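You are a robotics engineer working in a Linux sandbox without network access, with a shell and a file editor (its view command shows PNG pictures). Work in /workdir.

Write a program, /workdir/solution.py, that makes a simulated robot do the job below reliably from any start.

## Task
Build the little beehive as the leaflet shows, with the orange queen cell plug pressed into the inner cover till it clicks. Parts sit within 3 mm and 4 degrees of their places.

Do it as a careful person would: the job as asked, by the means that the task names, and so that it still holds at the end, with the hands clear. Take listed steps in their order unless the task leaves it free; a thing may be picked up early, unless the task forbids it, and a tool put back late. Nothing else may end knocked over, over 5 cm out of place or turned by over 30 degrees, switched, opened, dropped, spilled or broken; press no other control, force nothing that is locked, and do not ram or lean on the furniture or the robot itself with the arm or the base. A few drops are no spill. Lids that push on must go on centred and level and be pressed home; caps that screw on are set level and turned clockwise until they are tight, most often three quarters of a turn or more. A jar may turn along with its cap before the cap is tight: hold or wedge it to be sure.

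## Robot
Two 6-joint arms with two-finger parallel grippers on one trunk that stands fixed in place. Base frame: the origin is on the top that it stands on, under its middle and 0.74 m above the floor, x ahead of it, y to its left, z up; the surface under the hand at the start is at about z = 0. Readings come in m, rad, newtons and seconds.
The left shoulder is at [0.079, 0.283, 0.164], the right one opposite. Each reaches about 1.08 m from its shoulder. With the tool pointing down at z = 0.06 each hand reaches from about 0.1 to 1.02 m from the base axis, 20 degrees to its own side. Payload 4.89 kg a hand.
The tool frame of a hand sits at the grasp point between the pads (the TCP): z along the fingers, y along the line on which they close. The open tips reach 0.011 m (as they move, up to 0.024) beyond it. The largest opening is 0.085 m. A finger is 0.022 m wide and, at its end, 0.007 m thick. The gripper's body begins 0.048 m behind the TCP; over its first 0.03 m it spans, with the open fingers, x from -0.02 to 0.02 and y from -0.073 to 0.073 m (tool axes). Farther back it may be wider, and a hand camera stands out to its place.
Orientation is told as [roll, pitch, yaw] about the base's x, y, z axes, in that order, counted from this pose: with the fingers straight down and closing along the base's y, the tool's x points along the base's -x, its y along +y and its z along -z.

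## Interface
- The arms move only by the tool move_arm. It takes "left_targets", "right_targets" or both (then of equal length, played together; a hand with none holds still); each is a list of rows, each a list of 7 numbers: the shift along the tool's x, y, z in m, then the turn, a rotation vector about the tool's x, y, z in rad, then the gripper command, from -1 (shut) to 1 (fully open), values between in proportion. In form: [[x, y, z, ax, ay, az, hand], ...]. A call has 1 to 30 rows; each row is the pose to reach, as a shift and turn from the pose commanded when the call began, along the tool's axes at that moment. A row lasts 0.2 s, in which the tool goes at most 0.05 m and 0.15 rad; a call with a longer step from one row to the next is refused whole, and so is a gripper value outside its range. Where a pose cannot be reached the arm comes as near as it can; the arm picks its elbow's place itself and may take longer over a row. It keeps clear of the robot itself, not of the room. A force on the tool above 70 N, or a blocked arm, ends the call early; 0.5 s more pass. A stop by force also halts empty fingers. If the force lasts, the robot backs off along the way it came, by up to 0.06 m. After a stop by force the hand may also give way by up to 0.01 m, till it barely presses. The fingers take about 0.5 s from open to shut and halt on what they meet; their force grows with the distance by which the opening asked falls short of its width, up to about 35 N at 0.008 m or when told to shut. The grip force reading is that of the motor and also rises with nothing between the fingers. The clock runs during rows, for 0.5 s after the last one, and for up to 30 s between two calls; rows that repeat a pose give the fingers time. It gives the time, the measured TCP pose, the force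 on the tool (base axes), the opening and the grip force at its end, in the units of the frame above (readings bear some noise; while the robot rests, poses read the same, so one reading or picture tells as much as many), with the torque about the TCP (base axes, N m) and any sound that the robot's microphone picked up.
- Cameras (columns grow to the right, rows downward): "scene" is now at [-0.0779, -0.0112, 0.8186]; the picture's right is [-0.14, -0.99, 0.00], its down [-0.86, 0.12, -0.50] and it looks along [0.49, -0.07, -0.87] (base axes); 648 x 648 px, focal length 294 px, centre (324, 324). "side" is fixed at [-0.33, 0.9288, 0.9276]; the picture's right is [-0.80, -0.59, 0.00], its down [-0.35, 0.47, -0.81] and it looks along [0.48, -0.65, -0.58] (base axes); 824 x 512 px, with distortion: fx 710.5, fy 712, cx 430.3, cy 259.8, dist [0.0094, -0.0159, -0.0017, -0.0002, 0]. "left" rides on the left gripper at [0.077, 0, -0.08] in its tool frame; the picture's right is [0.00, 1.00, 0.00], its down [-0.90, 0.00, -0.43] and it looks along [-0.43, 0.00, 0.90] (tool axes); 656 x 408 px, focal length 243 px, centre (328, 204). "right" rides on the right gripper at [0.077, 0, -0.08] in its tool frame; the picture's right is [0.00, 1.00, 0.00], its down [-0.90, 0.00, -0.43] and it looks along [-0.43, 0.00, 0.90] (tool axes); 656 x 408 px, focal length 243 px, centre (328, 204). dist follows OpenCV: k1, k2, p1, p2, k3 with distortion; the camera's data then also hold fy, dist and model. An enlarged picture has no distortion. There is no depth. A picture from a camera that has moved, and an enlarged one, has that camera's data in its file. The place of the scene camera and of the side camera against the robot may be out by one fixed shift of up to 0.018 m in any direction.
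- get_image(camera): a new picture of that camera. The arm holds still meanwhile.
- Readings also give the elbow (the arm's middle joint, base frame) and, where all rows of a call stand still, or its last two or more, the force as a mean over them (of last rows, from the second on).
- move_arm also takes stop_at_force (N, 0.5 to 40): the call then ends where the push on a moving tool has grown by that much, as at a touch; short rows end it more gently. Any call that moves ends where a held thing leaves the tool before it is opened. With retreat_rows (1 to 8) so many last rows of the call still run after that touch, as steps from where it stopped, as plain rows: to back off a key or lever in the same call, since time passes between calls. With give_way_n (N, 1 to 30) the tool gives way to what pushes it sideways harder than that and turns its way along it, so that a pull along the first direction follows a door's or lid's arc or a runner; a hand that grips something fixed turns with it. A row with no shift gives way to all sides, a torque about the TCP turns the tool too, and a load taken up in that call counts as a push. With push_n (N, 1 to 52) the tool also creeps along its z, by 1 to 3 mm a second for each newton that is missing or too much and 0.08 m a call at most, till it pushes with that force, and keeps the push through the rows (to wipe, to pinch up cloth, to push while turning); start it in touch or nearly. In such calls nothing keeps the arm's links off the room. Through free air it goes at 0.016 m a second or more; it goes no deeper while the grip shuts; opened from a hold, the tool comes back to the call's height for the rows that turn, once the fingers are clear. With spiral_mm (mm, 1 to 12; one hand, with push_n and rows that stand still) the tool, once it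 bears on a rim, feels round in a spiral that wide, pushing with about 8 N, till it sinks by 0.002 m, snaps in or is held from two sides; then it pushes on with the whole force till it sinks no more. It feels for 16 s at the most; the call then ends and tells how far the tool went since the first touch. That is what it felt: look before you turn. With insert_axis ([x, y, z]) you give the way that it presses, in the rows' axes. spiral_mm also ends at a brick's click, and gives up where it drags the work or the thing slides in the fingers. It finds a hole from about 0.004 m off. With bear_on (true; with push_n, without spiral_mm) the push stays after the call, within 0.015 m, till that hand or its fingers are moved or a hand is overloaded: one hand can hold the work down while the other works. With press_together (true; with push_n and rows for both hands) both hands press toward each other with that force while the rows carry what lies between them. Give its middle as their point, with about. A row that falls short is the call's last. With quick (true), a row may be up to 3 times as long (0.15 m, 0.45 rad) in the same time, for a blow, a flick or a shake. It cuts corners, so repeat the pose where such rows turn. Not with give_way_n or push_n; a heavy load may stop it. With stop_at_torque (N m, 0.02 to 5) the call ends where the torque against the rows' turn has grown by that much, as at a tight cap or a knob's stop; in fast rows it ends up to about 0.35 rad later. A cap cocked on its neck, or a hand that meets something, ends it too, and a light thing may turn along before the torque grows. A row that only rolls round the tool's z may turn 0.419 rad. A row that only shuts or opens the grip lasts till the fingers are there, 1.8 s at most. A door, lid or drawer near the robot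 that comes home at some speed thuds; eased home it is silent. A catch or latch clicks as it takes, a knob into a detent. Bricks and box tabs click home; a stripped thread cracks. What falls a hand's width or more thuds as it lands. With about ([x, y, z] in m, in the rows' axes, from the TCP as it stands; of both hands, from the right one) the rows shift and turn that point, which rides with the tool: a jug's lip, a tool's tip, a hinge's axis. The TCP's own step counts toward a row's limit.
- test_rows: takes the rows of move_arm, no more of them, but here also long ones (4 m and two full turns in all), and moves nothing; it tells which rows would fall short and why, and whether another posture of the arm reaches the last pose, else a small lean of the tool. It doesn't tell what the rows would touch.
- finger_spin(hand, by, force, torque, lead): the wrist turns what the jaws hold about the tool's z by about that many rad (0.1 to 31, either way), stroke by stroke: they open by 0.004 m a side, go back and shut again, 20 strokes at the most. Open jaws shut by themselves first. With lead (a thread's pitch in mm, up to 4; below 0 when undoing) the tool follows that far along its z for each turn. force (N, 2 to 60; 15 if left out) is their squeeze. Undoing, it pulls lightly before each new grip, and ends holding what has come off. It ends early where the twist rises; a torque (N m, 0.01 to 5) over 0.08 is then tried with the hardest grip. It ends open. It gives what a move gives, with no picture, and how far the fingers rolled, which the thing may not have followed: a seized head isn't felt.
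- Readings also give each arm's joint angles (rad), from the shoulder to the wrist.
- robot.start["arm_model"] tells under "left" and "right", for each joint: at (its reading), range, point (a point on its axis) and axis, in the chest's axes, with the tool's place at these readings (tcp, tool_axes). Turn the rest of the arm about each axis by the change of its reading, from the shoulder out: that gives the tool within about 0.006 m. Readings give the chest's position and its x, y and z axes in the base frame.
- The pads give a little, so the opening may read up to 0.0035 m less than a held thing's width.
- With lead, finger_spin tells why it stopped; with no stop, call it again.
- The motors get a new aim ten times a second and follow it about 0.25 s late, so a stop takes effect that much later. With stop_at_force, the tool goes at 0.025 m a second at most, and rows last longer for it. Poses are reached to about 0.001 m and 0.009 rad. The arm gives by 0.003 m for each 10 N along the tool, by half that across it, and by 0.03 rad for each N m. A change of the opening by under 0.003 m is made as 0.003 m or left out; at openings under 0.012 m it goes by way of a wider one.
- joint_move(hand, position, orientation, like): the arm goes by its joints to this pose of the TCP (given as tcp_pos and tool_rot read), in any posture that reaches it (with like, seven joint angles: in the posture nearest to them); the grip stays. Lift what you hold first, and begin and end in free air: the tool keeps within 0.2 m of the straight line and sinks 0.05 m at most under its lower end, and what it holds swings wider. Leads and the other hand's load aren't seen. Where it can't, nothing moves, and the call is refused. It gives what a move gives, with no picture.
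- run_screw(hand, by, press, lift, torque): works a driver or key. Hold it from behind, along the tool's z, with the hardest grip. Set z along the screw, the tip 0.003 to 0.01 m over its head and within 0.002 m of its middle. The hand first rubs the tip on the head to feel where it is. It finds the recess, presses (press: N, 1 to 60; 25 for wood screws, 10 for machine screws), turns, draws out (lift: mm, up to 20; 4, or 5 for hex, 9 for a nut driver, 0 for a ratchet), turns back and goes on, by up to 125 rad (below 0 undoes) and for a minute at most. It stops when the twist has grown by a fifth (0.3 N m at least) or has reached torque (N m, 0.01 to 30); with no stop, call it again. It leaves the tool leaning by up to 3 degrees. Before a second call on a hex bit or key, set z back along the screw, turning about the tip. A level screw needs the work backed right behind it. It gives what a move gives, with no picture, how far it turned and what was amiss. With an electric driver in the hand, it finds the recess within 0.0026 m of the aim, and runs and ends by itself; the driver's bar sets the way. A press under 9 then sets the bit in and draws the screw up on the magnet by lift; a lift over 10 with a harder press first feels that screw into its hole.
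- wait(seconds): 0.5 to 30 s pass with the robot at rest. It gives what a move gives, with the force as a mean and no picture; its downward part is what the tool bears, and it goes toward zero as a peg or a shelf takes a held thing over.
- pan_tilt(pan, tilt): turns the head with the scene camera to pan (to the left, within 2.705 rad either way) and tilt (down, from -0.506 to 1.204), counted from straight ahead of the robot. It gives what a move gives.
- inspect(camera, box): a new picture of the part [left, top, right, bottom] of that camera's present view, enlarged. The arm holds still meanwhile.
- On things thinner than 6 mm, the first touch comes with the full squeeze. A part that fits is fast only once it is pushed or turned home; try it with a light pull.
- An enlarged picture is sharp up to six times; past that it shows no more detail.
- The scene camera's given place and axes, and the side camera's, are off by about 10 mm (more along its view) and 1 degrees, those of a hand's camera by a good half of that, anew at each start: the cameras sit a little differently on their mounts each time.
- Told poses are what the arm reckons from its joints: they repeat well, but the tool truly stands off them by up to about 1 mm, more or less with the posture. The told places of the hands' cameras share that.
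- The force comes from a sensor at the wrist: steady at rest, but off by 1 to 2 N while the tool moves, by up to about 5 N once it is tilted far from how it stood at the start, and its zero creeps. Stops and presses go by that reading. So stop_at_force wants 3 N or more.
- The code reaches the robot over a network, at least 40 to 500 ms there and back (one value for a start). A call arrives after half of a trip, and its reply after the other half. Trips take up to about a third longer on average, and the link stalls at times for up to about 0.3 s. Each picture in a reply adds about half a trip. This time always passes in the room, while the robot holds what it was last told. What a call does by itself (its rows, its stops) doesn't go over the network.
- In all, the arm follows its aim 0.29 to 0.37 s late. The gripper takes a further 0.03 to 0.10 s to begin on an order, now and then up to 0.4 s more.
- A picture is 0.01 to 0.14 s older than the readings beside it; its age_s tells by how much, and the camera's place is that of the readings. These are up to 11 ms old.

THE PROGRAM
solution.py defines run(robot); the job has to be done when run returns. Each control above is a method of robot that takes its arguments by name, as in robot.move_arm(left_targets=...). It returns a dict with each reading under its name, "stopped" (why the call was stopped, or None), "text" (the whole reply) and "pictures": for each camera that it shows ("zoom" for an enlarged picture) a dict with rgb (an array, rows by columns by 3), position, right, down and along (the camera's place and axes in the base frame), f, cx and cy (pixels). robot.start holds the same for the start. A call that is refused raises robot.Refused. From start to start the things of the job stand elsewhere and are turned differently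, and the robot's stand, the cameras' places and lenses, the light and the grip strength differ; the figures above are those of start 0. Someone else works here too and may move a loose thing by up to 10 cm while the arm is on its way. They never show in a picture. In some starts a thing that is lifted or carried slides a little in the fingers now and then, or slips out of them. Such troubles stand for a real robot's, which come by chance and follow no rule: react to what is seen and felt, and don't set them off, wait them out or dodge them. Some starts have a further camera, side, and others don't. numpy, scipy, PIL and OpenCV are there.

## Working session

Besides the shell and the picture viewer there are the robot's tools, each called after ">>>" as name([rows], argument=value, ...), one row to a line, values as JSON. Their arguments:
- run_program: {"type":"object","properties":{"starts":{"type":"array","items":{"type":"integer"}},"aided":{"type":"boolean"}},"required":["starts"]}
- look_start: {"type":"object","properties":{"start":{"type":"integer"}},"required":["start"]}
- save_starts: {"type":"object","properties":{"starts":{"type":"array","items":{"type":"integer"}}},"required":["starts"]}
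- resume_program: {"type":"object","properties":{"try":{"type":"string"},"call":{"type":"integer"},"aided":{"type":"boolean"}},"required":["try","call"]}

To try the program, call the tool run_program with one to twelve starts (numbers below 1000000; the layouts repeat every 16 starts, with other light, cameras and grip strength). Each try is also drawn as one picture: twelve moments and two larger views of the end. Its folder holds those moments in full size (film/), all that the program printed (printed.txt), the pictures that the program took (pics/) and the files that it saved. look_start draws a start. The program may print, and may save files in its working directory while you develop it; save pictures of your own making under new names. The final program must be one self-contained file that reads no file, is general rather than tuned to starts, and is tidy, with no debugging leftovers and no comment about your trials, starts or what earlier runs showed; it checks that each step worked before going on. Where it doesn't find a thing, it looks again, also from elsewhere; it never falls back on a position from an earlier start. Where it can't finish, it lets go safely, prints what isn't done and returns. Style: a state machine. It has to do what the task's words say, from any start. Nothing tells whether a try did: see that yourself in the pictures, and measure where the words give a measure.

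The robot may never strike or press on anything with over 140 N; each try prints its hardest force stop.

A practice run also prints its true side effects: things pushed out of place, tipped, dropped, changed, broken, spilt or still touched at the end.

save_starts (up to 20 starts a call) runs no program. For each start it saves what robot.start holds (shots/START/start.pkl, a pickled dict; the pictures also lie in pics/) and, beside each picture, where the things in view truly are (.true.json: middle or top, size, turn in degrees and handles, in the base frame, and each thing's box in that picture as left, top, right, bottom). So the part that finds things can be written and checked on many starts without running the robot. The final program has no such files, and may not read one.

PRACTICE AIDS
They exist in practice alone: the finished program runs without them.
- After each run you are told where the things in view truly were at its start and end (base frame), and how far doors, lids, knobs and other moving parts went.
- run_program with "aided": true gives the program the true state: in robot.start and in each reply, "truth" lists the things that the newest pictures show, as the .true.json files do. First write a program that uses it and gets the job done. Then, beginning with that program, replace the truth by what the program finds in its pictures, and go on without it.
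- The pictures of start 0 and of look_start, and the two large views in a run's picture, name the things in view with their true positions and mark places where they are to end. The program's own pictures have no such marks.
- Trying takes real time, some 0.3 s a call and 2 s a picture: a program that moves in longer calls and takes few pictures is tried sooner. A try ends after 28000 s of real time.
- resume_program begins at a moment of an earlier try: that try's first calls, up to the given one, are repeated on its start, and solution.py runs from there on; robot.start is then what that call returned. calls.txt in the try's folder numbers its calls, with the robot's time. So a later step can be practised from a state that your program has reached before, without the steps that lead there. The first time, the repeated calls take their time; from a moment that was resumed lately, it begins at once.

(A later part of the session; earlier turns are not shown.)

```bash
cd /workdir && ls && ls src dev runs && cat src/10_geometry.py && cat src/20_parts.py
```

```text
dev
mos.py
pics
runs
shots
show.py
solution.py
src
start0
tile.py
tmp
dev:
aided1.py
aided2.py
base0.py
geo1.py
log1.py
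rec.py
vis0.py

runs:
002_start0
003_start0
005_start0
006_start0
006_start2
007_start10
007_start19
007_start26
007_start3
007_start35
007_start42
007_start51
007_start58
007_start67
007_start74
007_start83
007_start90

src:
10_geometry.py
20_parts.py
import itertools
import math

import cv2
import numpy as np
from scipy.spatial import ConvexHull
from scipy.spatial.transform import Rotation

MM = 0.001
DEG = math.pi / 180
UP = np.array([0.0, 0.0, 1.0])


# ---------------------------------------------------------------- rigid poses (4 x 4 matrices)

def pose(position=(0, 0, 0), rotation=None):
    matrix = np.eye(4)
    matrix[:3, 3] = position
    if rotation is not None:
        matrix[:3, :3] = rotation
    return matrix


def shift(x=0.0, y=0.0, z=0.0):
    return pose((x, y, z))


def turn(x=0.0, y=0.0, z=0.0):
    """The pose that turns by the rotation vector (x, y, z)."""
    return pose(rotation=Rotation.from_rotvec([x, y, z]).as_matrix())


def inverse(matrix):
    return pose(-matrix[:3, :3].T @ matrix[:3, 3], matrix[:3, :3].T)


def apply(matrix, points):
    return np.asarray(points) @ matrix[:3, :3].T + matrix[:3, 3]


def twist(matrix):
    """Shift and rotation vector of a pose, as six numbers."""
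    return np.r_[matrix[:3, 3], Rotation.from_matrix(matrix[:3, :3]).as_rotvec()]


def from_twist(six):
    return pose(six[:3], Rotation.from_rotvec(six[3:]).as_matrix())


def apart(first, second):
    """Distance and angle between two poses."""
    six = twist(inverse(first) @ second)
    return float(np.linalg.norm(six[:3])), float(np.linalg.norm(six[3:]))


def yaw_of(matrix):
    return math.atan2(matrix[1, 0], matrix[0, 0])


def wrap(angle):
    return (angle + math.pi) % (2 * math.pi) - math.pi


def unit(vectors):
    vectors = np.asarray(vectors, float)
    return vectors / np.maximum(np.linalg.norm(vectors, axis=-1, keepdims=True), 1e-12)


# ---------------------------------------------------------------- shapes made of convex pieces

class Piece:
    """A convex solid of one colour, given by its corners in mm."""

    def __init__(self, colour, corners):
        self.colour = colour
        self.corners = np.unique(np.round(np.asarray(corners, float), 4), axis=0) * MM
        self.hull = ConvexHull(self.corners)
        self.planes = np.unique(np.round(self.hull.equations, 6), axis=0)

    def creases(self):
        """Each edge as its two ends and the normals of the two faces that meet there."""
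        hull = self.hull
        for i, (triangle, neighbours) in enumerate(zip(hull.simplices, hull.neighbors)):
            for k, j in enumerate(neighbours):
                if j > i and hull.equations[i, :3] @ hull.equations[j, :3] < 0.9999:
                    start, end = self.corners[np.delete(triangle, k)]
                    yield start, end, hull.equations[i, :3], hull.equations[j, :3]

    def depth(self, points):
        """How far points lie outside the piece (negative inside); a lower bound near corners."""
        return (points @ self.planes[:, :3].T + self.planes[:, 3]).max(axis=-1)


def block(colour, xs, ys, zs, bevel_x=(0, 0), bevel_y=(0, 0), bevel_z=0):
    """A box whose upper edges may be bevelled."""
    corners = list(itertools.product(xs, ys, (zs[0], zs[1] - bevel_z)))
    top_xs = (xs[0] + np.sign(xs[1] - xs[0]) * bevel_x[0], xs[1] - np.sign(xs[1] - xs[0]) * bevel_x[1])
    top_ys = (ys[0] + np.sign(ys[1] - ys[0]) * bevel_y[0], ys[1] - np.sign(ys[1] - ys[0]) * bevel_y[1])
    return Piece(colour, corners + list(itertools.product(top_xs, top_ys, zs[1:])))


def round_piece(colour, profile, sides=32):
    """A solid of revolution about z from (radius, height) pairs."""
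    angles = np.arange(sides) * 2 * math.pi / sides
    return Piece(colour, [(r * math.cos(a), r * math.sin(a), z) for r, z in profile for a in angles])


class Shape:
    """A rigid thing: its pieces, points along its edges and points on its faces."""

    def __init__(self, pieces, holes=(), spacing=2.5):
        self.pieces = pieces
        self.corners = np.vstack([piece.corners for piece in pieces])
        self.low, self.high = self.corners.min(axis=0), self.corners.max(axis=0)
        self.middle = (self.low + self.high) / 2
        self.radius = float(np.linalg.norm(self.high - self.middle))
        self._sample_edges(spacing * MM, holes)
        self._sample_faces(2 * spacing * MM)

    def depth(self, points):
        return np.min([piece.depth(points) for piece in self.pieces], axis=0)

    def _sample_edges(self, spacing, holes):
        rows = []
        for piece in self.pieces:
            for start, end, first, second in piece.creases():
                length = np.linalg.norm(end - start)
                count = max(1, round(length / spacing))
                for part in (np.arange(count) + 0.5) / count:
                    rows.append(np.r_[start + part * (end - start), (end - start) / length, first, second])
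        rows = np.array(rows)
        points, first, second = rows[:, :3], rows[:, 6:9], rows[:, 9:]
        bare = ((self.depth(points + 0.2 * MM * first - 0.1 * MM * second) > 0)
                & (self.depth(points + 0.2 * MM * second - 0.1 * MM * first) > 0))
        rims = [np.r_[np.array([x + r * math.cos(a), y + r * math.sin(a), z]) * MM,
                      -math.sin(a), math.cos(a), 0, UP, -math.cos(a), -math.sin(a), 0]
                for x, y, z, r in holes for a in np.arange(24) * math.pi / 12]
        rows = np.vstack([rows[bare]] + rims)
        self.edge_points, self.edge_tangents = rows[:, :3], rows[:, 3:6]
        self.edge_normals = rows[:, 6:].reshape(-1, 2, 3)
        self.edge_sharp = np.einsum('ij,ij->i', rows[:, 6:9], rows[:, 9:]) < 0.8

    def _sample_faces(self, spacing):
        random = np.random.default_rng(0)
        points, normals, colours = [], [], []
        for piece in self.pieces:
            triangles = piece.corners[piece.hull.simplices]
            areas = np.linalg.norm(np.cross(triangles[:, 1] - triangles[:, 0],
                                            triangles[:, 2] - triangles[:, 0]), axis=1) / 2
            count = max(12, round(areas.sum() / spacing ** 2))
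            chosen = np.searchsorted(np.cumsum(areas), (np.arange(count) + 0.5) / count * areas.sum())
            points.append(np.einsum('ij,ijk->ik', random.dirichlet(np.ones(3), count), triangles[chosen]))
            normals.append(piece.hull.equations[chosen, :3])
            colours += [piece.colour] * count
        points, normals = np.vstack(points), np.vstack(normals)
        bare = random.permutation(np.flatnonzero(self.depth(points + 0.2 * MM * normals) > 0))
        self.face_points, self.face_normals = points[bare], normals[bare]
        self.face_colours = np.array(colours)[bare]


def hidden_by(pieces, eye, points, margin):
    """Which points the pieces, grown by the margin, hide from the eye; all in the pieces' frame."""
    hidden = np.zeros(len(points), bool)
    for piece in pieces:
        at_eye = piece.planes[:, :3] @ eye + piece.planes[:, 3] - margin
        at_point = points @ piece.planes[:, :3].T + piece.planes[:, 3] - margin
        with np.errstate(divide='ignore', invalid='ignore'):
            crossing = at_eye / (at_eye - at_point)
        missed = ((at_eye > 0) & (at_point > 0)).any(axis=1)
        enter = np.where((at_eye > 0) & (at_point <= 0), crossing, 0).max(axis=1)
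        leave = np.where((at_eye <= 0) & (at_point > 0), crossing, 1).min(axis=1)
        hidden |= ~missed & (enter < leave)
    return hidden


# ---------------------------------------------------------------- the kit, in mm
# The hive's frame: origin under the middle of the floor, x to the right and y to the back for
# someone who faces the landing board. Each part's origin lies under its middle.

WOOD, WHITE, YELLOW, BLUE, GREEN, RED, ORANGE, WAX, BROWN, DARK = range(10)
FLOOR_TOP, POST_TOP = 12, 136
BOARD_HEIGHT, NOTCH_FLOOR = 122, 108
NOTCHES = (-60, -20, 20, 60)
FRAME_HEIGHT, BAR_HEIGHT = 100, 10
COVER_TOP, KNOB_TOP, HOLE_X = 6, 28, -38
ROOF_TOP, ROOF_INSIDE, HANDLE_TOP = 46, 40, 68


def floor_shape():
    pieces = [block(WOOD, (-115, 115), (-85, 85), (0, FLOOR_TOP)),
              block(YELLOW, (-50, 50), (-115, -85), (0, FLOOR_TOP))]
    heights = (FLOOR_TOP, POST_TOP)
    for sx, sy in itertools.product((-1, 1), repeat=2):
        for xs, ys, bevel_x, bevel_y in (((91, 109), (61, 79), (2, 0), (2, 0)),
                                         ((85, 91), (71.8, 79), (0, 0), (2, 0)),
                                         ((101.8, 109), (55, 61), (2, 0), (0, 0)),
                                         ((85, 92.2), (55, 62.2), (0, 2), (0, 2))):
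            pieces.append(block(WOOD, np.multiply(xs, sx), np.multiply(ys, sy), heights, bevel_x, bevel_y, 5))
    return Shape(pieces)


def toothed_board_shape(colour):
    pieces = [block(colour, (-90, 90), (-4, 4), (0, NOTCH_FLOOR))]
    limits = [-90] + [x + side * 12 for x in NOTCHES for side in (-1, 1)] + [90]
    for left, right in zip(limits[::2], limits[1::2]):
        bevels = (2 * (left > -90), 2 * (right < 90))
        pieces.append(block(colour, (left, right), (-4, 4), (NOTCH_FLOOR, BOARD_HEIGHT), bevels, bevel_z=5))
    return Shape(pieces)


def frame_shape():
    under = FRAME_HEIGHT - BAR_HEIGHT
    return Shape([block(WOOD, (-11, 11), (-71, 71), (under, FRAME_HEIGHT)),
                  block(WOOD, (-8, 8), (-58, -52), (0, under)),
                  block(WOOD, (-8, 8), (52, 58), (0, under)),
                  block(WOOD, (-8, 8), (-52, 52), (0, 6)),
                  block(WAX, (-2, 2), (-52, 52), (6, under))])


def feeder_shape():
    under = FRAME_HEIGHT - BAR_HEIGHT
    return Shape([block(GREEN, (-11, 11), (-71, 71), (under, FRAME_HEIGHT)),
                  block(GREEN, (-15, 15), (-58, 58), (0, 76))])


SHAPES = {
    'floor': floor_shape(),
    'vent board': toothed_board_shape(WHITE),
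    'side board': Shape([block(BLUE, (-59.5, 59.5), (-4, 4), (0, BOARD_HEIGHT))]),
    'entrance board': toothed_board_shape(YELLOW),
    'frame': frame_shape(),
    'feeder': feeder_shape(),
    'cover': Shape([block(WOOD, (-109, 109), (-79, 79), (0, COVER_TOP)),
                    round_piece(BROWN, ((11, COVER_TOP), (11, KNOB_TOP - 2), (9, KNOB_TOP)))],
                   holes=[(HOLE_X, 0, COVER_TOP, 6.5)]),
    'plug': Shape([round_piece(ORANGE, ((11, 32), (11, 42))),
                   round_piece(ORANGE, ((5, 18), (6.4, 20), (6.4, 32))),
                   round_piece(BROWN, ((2, 0), (4, 4), (4.8, 18)))], spacing=1.0),
    'roof': Shape([block(RED, (-121, 121), (-91, 91), (0, ROOF_TOP)),
                   block(BROWN, (-35, 35), (-8, 8), (ROOF_TOP, HANDLE_TOP))]),
    'cell block': Shape([block(BROWN, (-22, 22), (-22, 22), (0, 34))], holes=[(0, 0, 34, 7)]),
}
```

```bash
cd /workdir && cat dev/vis0.py && cat dev/rec.py && cat dev/aided2.py
```

```text
# prototype fitting engine, used for measuring the geometry
import json,glob
class View:
    def __init__(s,c,cam=None):
        s.rgb=c['rgb']; s.f=c['f']; s.c=np.array([c['cx'],c['cy']]); s.cam=cam
        R=np.array([c['right'],c['down'],c['along']]).T
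        u,_,v=np.linalg.svd(R); s.told=pose(c['position'],u@v)
        s.fix=np.eye(4)
        s.img=cv2.GaussianBlur(np.log(s.rgb.astype(np.float32)+25),(0,0),0.8)
        s.h,s.w=s.rgb.shape[:2]
    @property
    def T(s): return s.told@s.fix
    def proj(s,P):
        q=apply(inverse(s.T),P); return q[:,:2]/q[:,2:]*s.f+s.c-0.5,q
def load(path):
    c=json.load(open(path[:-4]+'.json')); c={k:(np.array(v) if isinstance(v,list) else v) for k,v in c.items()}
    c['rgb']=cv2.imread(path)[:,:,::-1].copy(); return c
def visible(v,sh,T,others=()):
    eye=apply(inverse(T),v.T[:3,3])
    f=np.einsum('ijk,ik->ij',sh.edge_normals,eye-sh.edge_points)>0
    ok=np.where(sh.edge_sharp,f.any(1),f[:,0]!=f[:,1])
    uv,q=v.proj(apply(T,sh.edge_points))
    ok&=(q[:,2]>0.02)&(uv[:,0]>3)&(uv[:,0]<v.w-4)&(uv[:,1]>3)&(uv[:,1]<v.h-4)
    i=np.flatnonzero(ok)
    i=i[~hidden_by(sh.pieces,eye,sh.edge_points[i],-0.0001)]
    for s2,T2 in others:
        M=inverse(T2)@T
        i=i[~hidden_by(s2.pieces,apply(M,eye),apply(M,sh.edge_points[i]),0.001)]
    return i
def measure(v,sh,T,L,others=()):
    i=visible(v,sh,T,others)
    P=apply(T,sh.edge_points[i]); uv,q=v.proj(P); uv2,_=v.proj(P+sh.edge_tangents[i]@T[:3,:3].T*1e-4)
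    t=unit(uv2-uv); n=np.c_[-t[:,1],t[:,0]]
    if len(i)==0: return i,uv,n,np.zeros((0,1)),np.zeros((0,1))
    o=np.arange(-L-2,L+3)
    prof=0
    for k in(-2,0,2):
        xy=(uv[:,None]+n[:,None]*o[None,:,None]+t[:,None]*k).astype(np.float32)
        prof=prof+cv2.remap(v.img,xy[...,0],xy[...,1],cv2.INTER_LINEAR,borderMode=cv2.BORDER_REPLICATE)/3
    g=np.linalg.norm(prof[:,2:]-prof[:,:-2],axis=2)
    a,b,c=g[:,:-2],g[:,1:-1],g[:,2:]
    pk=(b>a)&(b>=c)&(b>0.04)
    off=o[2:-2]+0.5*(a-c)/np.minimum(a-2*b+c,-1e-6)
    return i,uv,n,off,np.where(pk,b,0)
def draw(v,items,sc=1,col=(0,255,0)):
    im=cv2.resize(v.rgb,None,fx=sc,fy=sc,interpolation=cv2.INTER_CUBIC).copy()
    for k,(sh,T) in enumerate(items):
        i=visible(v,sh,T,items[:k]+items[k+1:]); uv,_=v.proj(apply(T,sh.edge_points[i]))
        for u in (uv+0.5)*sc-0.5: cv2.circle(im,(int(round(u[0]*16)),int(round(u[1]*16))),8,col,-1,cv2.LINE_AA,4)
    return im[:,:,::-1]
def solve(views,objs,cams,sched,verbose=False,free=None,perview=0):
    # objs: list of [shape,T,views idx]; cams: dict name->fix
    names=list(cams); n=6*len(objs)+6*len(names)
    for Lmm in sched:
        for v in views: v.fix=cams[v.cam]
        M=[]
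        for k,(sh,T,vi) in enumerate(objs):
            for j in vi:
                v=views[j]; d=np.linalg.norm(v.T[:3,3]-apply(T,sh.middle)); L=int(min(120,max(2,Lmm*MM*v.f/d)))
                M.append((k,j,L)+measure(v,sh,T,L,[(o[0],o[1]) for o in objs if o[1] is not T]))
        for it in range(5):
            H=np.zeros((n,n)); g=np.zeros(n); res=[]
            for v in views: v.fix=cams[v.cam]
            for k,j,L,i,uv0,nn,off,st in M:
                if len(i)==0: continue
                v=views[j]; sh,T,_=objs[k]; P=apply(T,sh.edge_points[i]); uv,q=v.proj(P)
                r=off-np.einsum('ij,ij->i',uv-uv0,nn)[:,None]
                sg=max(0.7,L*0.6*0.8**it)
                w=np.minimum(st,0.25)/(1+(r/sg)**2)**2
                b=w.argmax(1); r=r[np.arange(len(b)),b]; w=w.max(1)/0.25
                Jq=np.c_[nn,-np.einsum('ij,ij->i',nn,q[:,:2]/q[:,2:])]*v.f/q[:,2:]
                Jo=Jq@(v.T[:3,:3].T@T[:3,:3])
                J=np.zeros((len(i),n)); J[:,6*k:6*k+6]=np.c_[Jo,np.cross(sh.edge_points[i],Jo)]
                c=6*len(objs)+6*names.index(v.cam); J[:,c:c+6]=-np.c_[Jq,np.cross(q,Jq)]
                s=(q[:,2]/v.f/0.0003)**2; w2=w*s/ max(1,len(i)/200)
                H+=J.T@(J*w2[:,None]); g+=J.T@(w2*r); res.append((k,j,i,r*q[:,2]/v.f*1000,w,nn))
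            for k,o in enumerate(objs):
                p=np.array([1/0.02]*3+[1/0.1]*3)**2; H[6*k:6*k+6,6*k:6*k+6]+=np.diag(p)
                if free is None or k not in free:
                    for a in(3,4): H[6*k+a,6*k+a]+=1e12
            for a,nm in enumerate(names):
                c=6*len(objs)+6*a; p=np.array([1/0.005]*3+[1/0.01]*3)**2
                H[c:c+6,c:c+6]+=np.diag(p); g[c:c+6]-=p*twist(cams[nm])
            dx=np.linalg.solve(H,g)
            for k,o in enumerate(objs): o[1]=o[1]@from_twist(dx[6*k:6*k+6])
            for a,nm in enumerate(names): c=6*len(objs)+6*a; cams[nm]=cams[nm]@from_twist(dx[c:c+6])
        if verbose: print(Lmm,[np.round(twist(o[1])*[1e3,1e3,1e3,1/DEG,1/DEG,1/DEG],2) for o in objs],{k:np.round(twist(c)*[1e3,1e3,1e3,1/DEG,1/DEG,1/DEG],2) for k,c in cams.items()})
    for v in views: v.fix=cams[v.cam]
    return res
import pickle, time
class Rec:
    """dev only: logs every call and reply"""
    def __init__(s,robot):
        s._r=robot; s.start=robot.start; s.Refused=robot.Refused; s.log=[('start',{},s._slim(robot.start))]
    def _slim(s,r):
        d={k:v for k,v in r.items() if k!='pictures'}
        d['pictures']={n:{k:(v if k!='rgb' else cv2.imencode('.png',v)[1].tobytes()) for k,v in c.items()} for n,c in r.get('pictures',{}).items()}
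        return d
    def __getattr__(s,n):
        f=getattr(s._r,n)
        def g(**kw):
            try: r=f(**kw)
            except s.Refused as e:
                s.log.append((n,kw,{'refused':str(e)})); raise
            s.log.append((n,kw,s._slim(r))); return r
        return g
    def save(s): pickle.dump(s.log,open('log.pkl','wb'))
R0=np.diag([-1.,1.,-1.]); DOWN=pose(rotation=R0)
def tool(p,yaw,pitch=0): return shift(*p)@turn(z=yaw)@turn(y=pitch)@DOWN
KNOWN=('time_s','left','right','chest','head','stopped','text','truth','pictures','arm_model','taken')
class Bot:
    def __init__(s,robot):
        s.r=robot; s.last=dict(robot.start); s.g={'left':1.,'right':1.}; s.truth=[]
    def upd(s,r):
        s.last.update(r)
        ex={k:v for k,v in r.items() if not k.startswith(KNOWN)}
        if ex or (r['stopped'] and 'as much as was asked' not in r['stopped']): print('   >>',r.get('time_s'),r['stopped'],ex)
        return r
    def T(s,h): return pose(s.last[h+'_tcp_pos'],Rotation.from_euler('xyz',s.last[h+'_tool_rot']).as_matrix()@R0)
    def go(s,h,T,w=None,step=0.045,**kw):
        if w is not None: s.g[h]=w/0.0425-1
        d=twist(inverse(s.T(h))@T)
        n=max(1,math.ceil(np.linalg.norm(d[:3])/step),math.ceil(np.linalg.norm(d[3:])/0.14))
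        rows=[[float(x) for x in d*i/n]+[s.g[h]] for i in range(1,n+1)]
        r=s.upd(s.r.move_arm(**{h+'_targets':rows[:30]},**kw))
        if n>30 and not r['stopped']: return s.go(h,T,w,step,**kw)
        return r
    def fine(s,h,T,w=None):
        for k in range(3):
            s.go(h,T,w); e=apart(s.T(h),T); print('   err',k,round(e[0]*1e3,2),round(e[1]*1e3,1))
            if e[0]<0.0004 and e[1]<0.003: break
    def grip(s,h,w):
        s.g[h]=w/0.0425-1
        r=s.upd(s.r.move_arm(**{h+'_targets':[[0,0,0,0,0,0,s.g[h]]]*2})); return r
    def say(s,h,t): print(t,s.last['time_s'],s.last[h+'_tcp_pos'],'F',s.last[h+'_contact_force'],'M',s.last[h+'_ft_torque'],'w',s.last[h+'_width'],s.last[h+'_finger_force'])
    def look(s,cam,box=None):
        r=s.r.get_image(camera=cam) if box is None else s.r.inspect(camera=cam,box=[int(x) for x in box])
        s.truth=r['truth']; return r
    def zoom(s,P,size):
        c=s.r.start['pictures']['scene']; d=np.array(P)-c['position']; z=d@c['along']
        u=c['cx']+c['f']*(d@c['right'])/z; v=c['cy']+c['f']*(d@c['down'])/z; w=c['f']*size/z/2
        return s.look('scene',[u-w,v-w,u+w,v+w])
    def find(s,name,near=None):
        L=[t for t in s.truth if t['name']==name]
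        if near is not None: L.sort(key=lambda t:np.linalg.norm(np.array(t['centre'])-near))
        return L[0] if L else None
def near_yaw(y,ref,per=math.pi): return y+round((ref-y)/per)*per
def pan(h,p):
    sg=1 if h=='left' else -1; d=np.array(p[:2])-[0.06,0.42*sg]
    return math.atan2(d[1],d[0])+sg*math.asin(min(1,0.134/np.linalg.norm(d)))
def main(robot):
    b=Bot(robot)
    park={'left':tool([0.42,0.33,0.40],0),'right':tool([0.42,-0.33,0.40],0)}
    for h in park: b.go(h,park[h])
    S=list(robot.start['truth'])
    for h in park:
        b.look(h); S+=b.truth
    def find(name,near):
        b.truth=b.last['truth']; return b.find(name,near)
    def look(h): b.last['truth']=b.look(h)['truth']
    Hs=[[t for t in S if t['name']=='hive floor'][0]]
    def hive():
        t=find('hive floor',None)
        if t: Hs[0]=t
        t=Hs[0]; return shift(*t['centre'][:2])@turn(z=t['yaw']*DEG)@shift(y=0.015)
    def job(h,name,near,top,depth,w0,w1,local,lyaw,seat,ax,per=math.pi):
        t=sorted([t for t in S if t['name']==name],key=lambda t:0 if near is None else np.linalg.norm(t['centre']-near))[0]
        c=np.array(t['centre']); y=near_yaw(t['yaw']*DEG+ax,pan(h,c),math.pi)
        b.go(h,tool([c[0],c[1],0.31],y),w0)
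        b.go(h,tool([c[0],c[1],top+0.045],y)); look(h)
        for k in range(2):
            t=find(name,c); d=np.array(t['centre'])-c; c=np.array(t['centre']); y=near_yaw(t['yaw']*DEG+ax,y)
            if np.abs(d).max()>0.0015: print('MOVED',name,d,t['tilt']); b.go(h,tool([c[0],c[1],top+0.045],y)); look(h)
        z=top-depth+0.024
        b.go(h,tool([c[0],c[1],z],y),stop_at_force=6); t=find(name,c)
        if np.abs(t['centre']-c).max()>0.0015: print('MOVED LATE',name,t['centre']-c)
        b.grip(h,0); 
        if b.last[h+'_width']<0.003: print('MISSED',name); b.go(h,tool([c[0],c[1],0.31],y),w0); return
        rel=y-t['yaw']*DEG; out=[]
        def chk():
            T=b.T(h); t=find(name,T[:3,3]-[0,0,0.05])
            out.append(np.r_[apply(inverse(T),t['centre'])*1e3,wrap(t['yaw']*DEG+rel-yaw_of(T@DOWN))/DEG,t['tilt']]); return t
        chk(); b.go(h,tool([c[0],c[1],z+0.03],y),step=0.01); chk()
        b.go(h,tool([c[0],c[1],0.32],y)); chk()
        H=hive(); p=apply(H,local); 
        y2=near_yaw(yaw_of(H)+lyaw+rel,pan(h,p),per)
        b.go(h,tool([p[0],p[1],0.32],y2)); t=chk(); look(h); H=hive(); p=apply(H,local)
        print('HELD',name,b.last[h+'_width'],b.last[h+'_finger_force'],[list(map(int,np.round(o-out[0]))) for o in out[1:]])
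        if b.last[h+'_width']<0.003: print('DROPPED',t); b.zoom([0.35,0,0.05],0.8); b.grip(h,0.04); return
        hang=b.T(h)[2,3]-t['foot_top_z'][0]; off=(b.T(h)[:3,3]-t['centre']); y2-=wrap(t['yaw']*DEG+rel-y2); p=p+off
        b.go(h,tool([p[0],p[1],max(0.144,seat+0.008)+hang],y2)); chk()
        b.go(h,tool([p[0],p[1],seat+hang-0.004],y2),step=0.01,stop_at_force=5); chk()
        print('   seat err %.1f'%((b.T(h)[2,3]-seat-hang)*1e3),[list(map(int,np.round(o-out[0]))) for o in out[-2:]])
        b.grip(h,w1); T=b.T(h); T[2,3]=0.31; b.go(h,T)
    job('left','white vent board',None,0.13,0.036,0.028,0.03,[0,0.067,0],0,0.014,0)
    job('left','blue side board',np.array([0.5,0.2,0]),0.13,0.036,0.028,0.03,[0.097,0,0],math.pi/2,0.014,0)
    job('left','blue side board',np.array([0.0,0.2,0]),0.13,0.036,0.028,0.03,[-0.097,0,0],math.pi/2,0.014,0)
    job('left','yellow entrance board',None,0.13,0.036,0.028,0.03,[0,-0.067,0],0,0.014,0)
    b.go('left',park['left'])
    fr=sorted({tuple(t['centre']) for t in S if t['name']=='wax frame'},key=lambda c:-c[1])
    for c,x in zip(fr,(-0.06,-0.02,0.02)):
        job('right','wax frame',np.array(c),0.108,0.03,0.04,0.031,[x,0,0],0,0.026,math.pi/2)
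    job('right','fondant feeder',None,0.1,0.02,0.045,0.031,[0.06,0,0],0,0.026,math.pi/2)
    b.go('right',park['right'])
    job('left','inner cover',None,0.028,0.019,0.045,0.04,[0,0,0],0,0.136,math.pi/2)
    b.go('left',park['left'])
    job('right','hive roof',None,0.068,0.018,0.045,0.04,[0,0,0],0,0.148,0)
    b.go('right',park['right'])
def run(robot):
    r=Rec(robot)
    try: main(r)
    finally: r.save()
```

```bash
cd /workdir && python3 show.py 0 && ls start0/pics shots/0 runs/005_start0/pics runs/007_start67 runs/007_start67/film && cat show.py tile.py
```

```text
0 ['scene', 'right', 'left', 'side'] [0.5381, 0.3516, 0.3579] [0.5455, -0.1296, 0.3148] [-0.136, 1.051] [-0.0001, 0.0002, 0.1642] [-0.0779 -0.0112  0.8186] 293.7 243.4
    beehive leaflet [0.708, 0.29, 0.133] [0.42, 0.193, 0.265] -89.0 0
    blue side board [0.204, 0.277, 0.069] [0.119, 0.008, 0.122] -104.0 0
    blue side board [0.247, 0.266, 0.069] [0.119, 0.008, 0.122] -104.0 0
    cell block [0.226, -0.03, 0.017] [0.044, 0.044, 0.034] -90.0 0
    fondant feeder [0.264, -0.376, 0.05] [0.03, 0.142, 0.1] -128.0 0
    hive floor [0.403, 0.01, 0.068] [0.23, 0.2, 0.136] 85.0 0
    hive roof [0.528, -0.237, 0.034] [0.242, 0.182, 0.068] -174.0 0
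    inner cover [0.502, 0.266, 0.014] [0.218, 0.158, 0.028] -91.0 0
    queen cell plug [0.559, -0.102, 0.008] [0.022, 0.022, 0.042] -126.0 76
    wax frame [0.139, -0.224, 0.058] [0.022, 0.142, 0.1] -111.0 0
    wax frame [0.156, -0.181, 0.058] [0.022, 0.142, 0.1] -111.0 0
    wax frame [0.172, -0.138, 0.058] [0.022, 0.142, 0.1] -111.0 0
    white vent board [0.332, 0.245, 0.069] [0.18, 0.008, 0.122] -104.0 0
    yellow entrance board [0.289, 0.256, 0.069] [0.18, 0.008, 0.122] -104.0 0
runs/005_start0/pics:
000_left.json
000_left.png
000_right.json
000_right.png
000_scene.json
000_scene.png
000_side.json
000_side.png
006_zoom.json
006_zoom.png
010_zoom.json
010_zoom.png
013_zoom.json
013_zoom.png
017_zoom.json
017_zoom.png
021_zoom.json
021_zoom.png
025_zoom.json
025_zoom.png
028_zoom.json
028_zoom.png
032_zoom.json
032_zoom.png
036_zoom.json
036_zoom.png
040_zoom.json
040_zoom.png
044_zoom.json
044_zoom.png
047_zoom.json
047_zoom.png
053_zoom.json
053_zoom.png
057_zoom.json
057_zoom.png
062_zoom.json
062_zoom.png
067_zoom.json
067_zoom.png
071_zoom.json
071_zoom.png
075_zoom.json
075_zoom.png
078_zoom.json
078_zoom.png
082_zoom.json
082_zoom.png

runs/007_start67:
calls.txt
film
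film.png
log.pkl
pics
printed.txt
solution.py

runs/007_start67/film:
00_0s.png
01_22s.png
02_38s.png
03_58s.png
04_76s.png
05_88s.png
06_108s.png
07_120s.png
08_142s.png
09_169s.png
10_189s.png
11_223s.png

shots/0:
pics
start.pkl

start0/pics:
000_left.json
000_left.png
000_right.json
000_right.png
000_scene.json
000_scene.png
000_side.json
000_side.png
import pickle,json,glob,numpy as np
from PIL import Image
import sys
for s in map(int,sys.argv[1:]):
    d=pickle.load(open(f'shots/{s}/start.pkl','rb'))
    T={}
    for f in glob.glob(f'shots/{s}/pics/*.true.json'):
        j=json.load(open(f))
        if isinstance(j,dict): j=j.get('things',j)
        for t in j: T[(t['name'],tuple(t['centre']))]=t
    print(s,list(d['pictures']),d['left_tcp_pos'],d['right_tcp_pos'],d['head pan, tilt'],d['chest position'],d['pictures']['scene']['position'],d['pictures']['scene']['f'],d['pictures']['left']['f'])
    for k in sorted(T):
        t=T[k]; print('   ',t['name'],t['centre'],t['size'],t['yaw'],t['tilt'])
import sys,cv2,numpy as np
out=sys.argv[1]; n=int(sys.argv[2]); sc=float(sys.argv[3]); fs=sys.argv[4:]
ims=[cv2.imread(f) for f in fs]
ims=[cv2.resize(i,None,fx=sc,fy=sc,interpolation=cv2.INTER_AREA if sc<1 else cv2.INTER_CUBIC) for i in ims]
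H=max(i.shape[0] for i in ims);W=max(i.shape[1] for i in ims)
m=np.zeros((H*((len(ims)+n-1)//n),W*n,3),np.uint8)
for k,i in enumerate(ims):
    cv2.putText(i,fs[k].split('/')[-1][:-4],(4,14),0,0.5,(0,255,255),1)
    m[k//n*H:k//n*H+i.shape[0],k%n*W:k%n*W+i.shape[1]]=i
cv2.imwrite(out,m)
```

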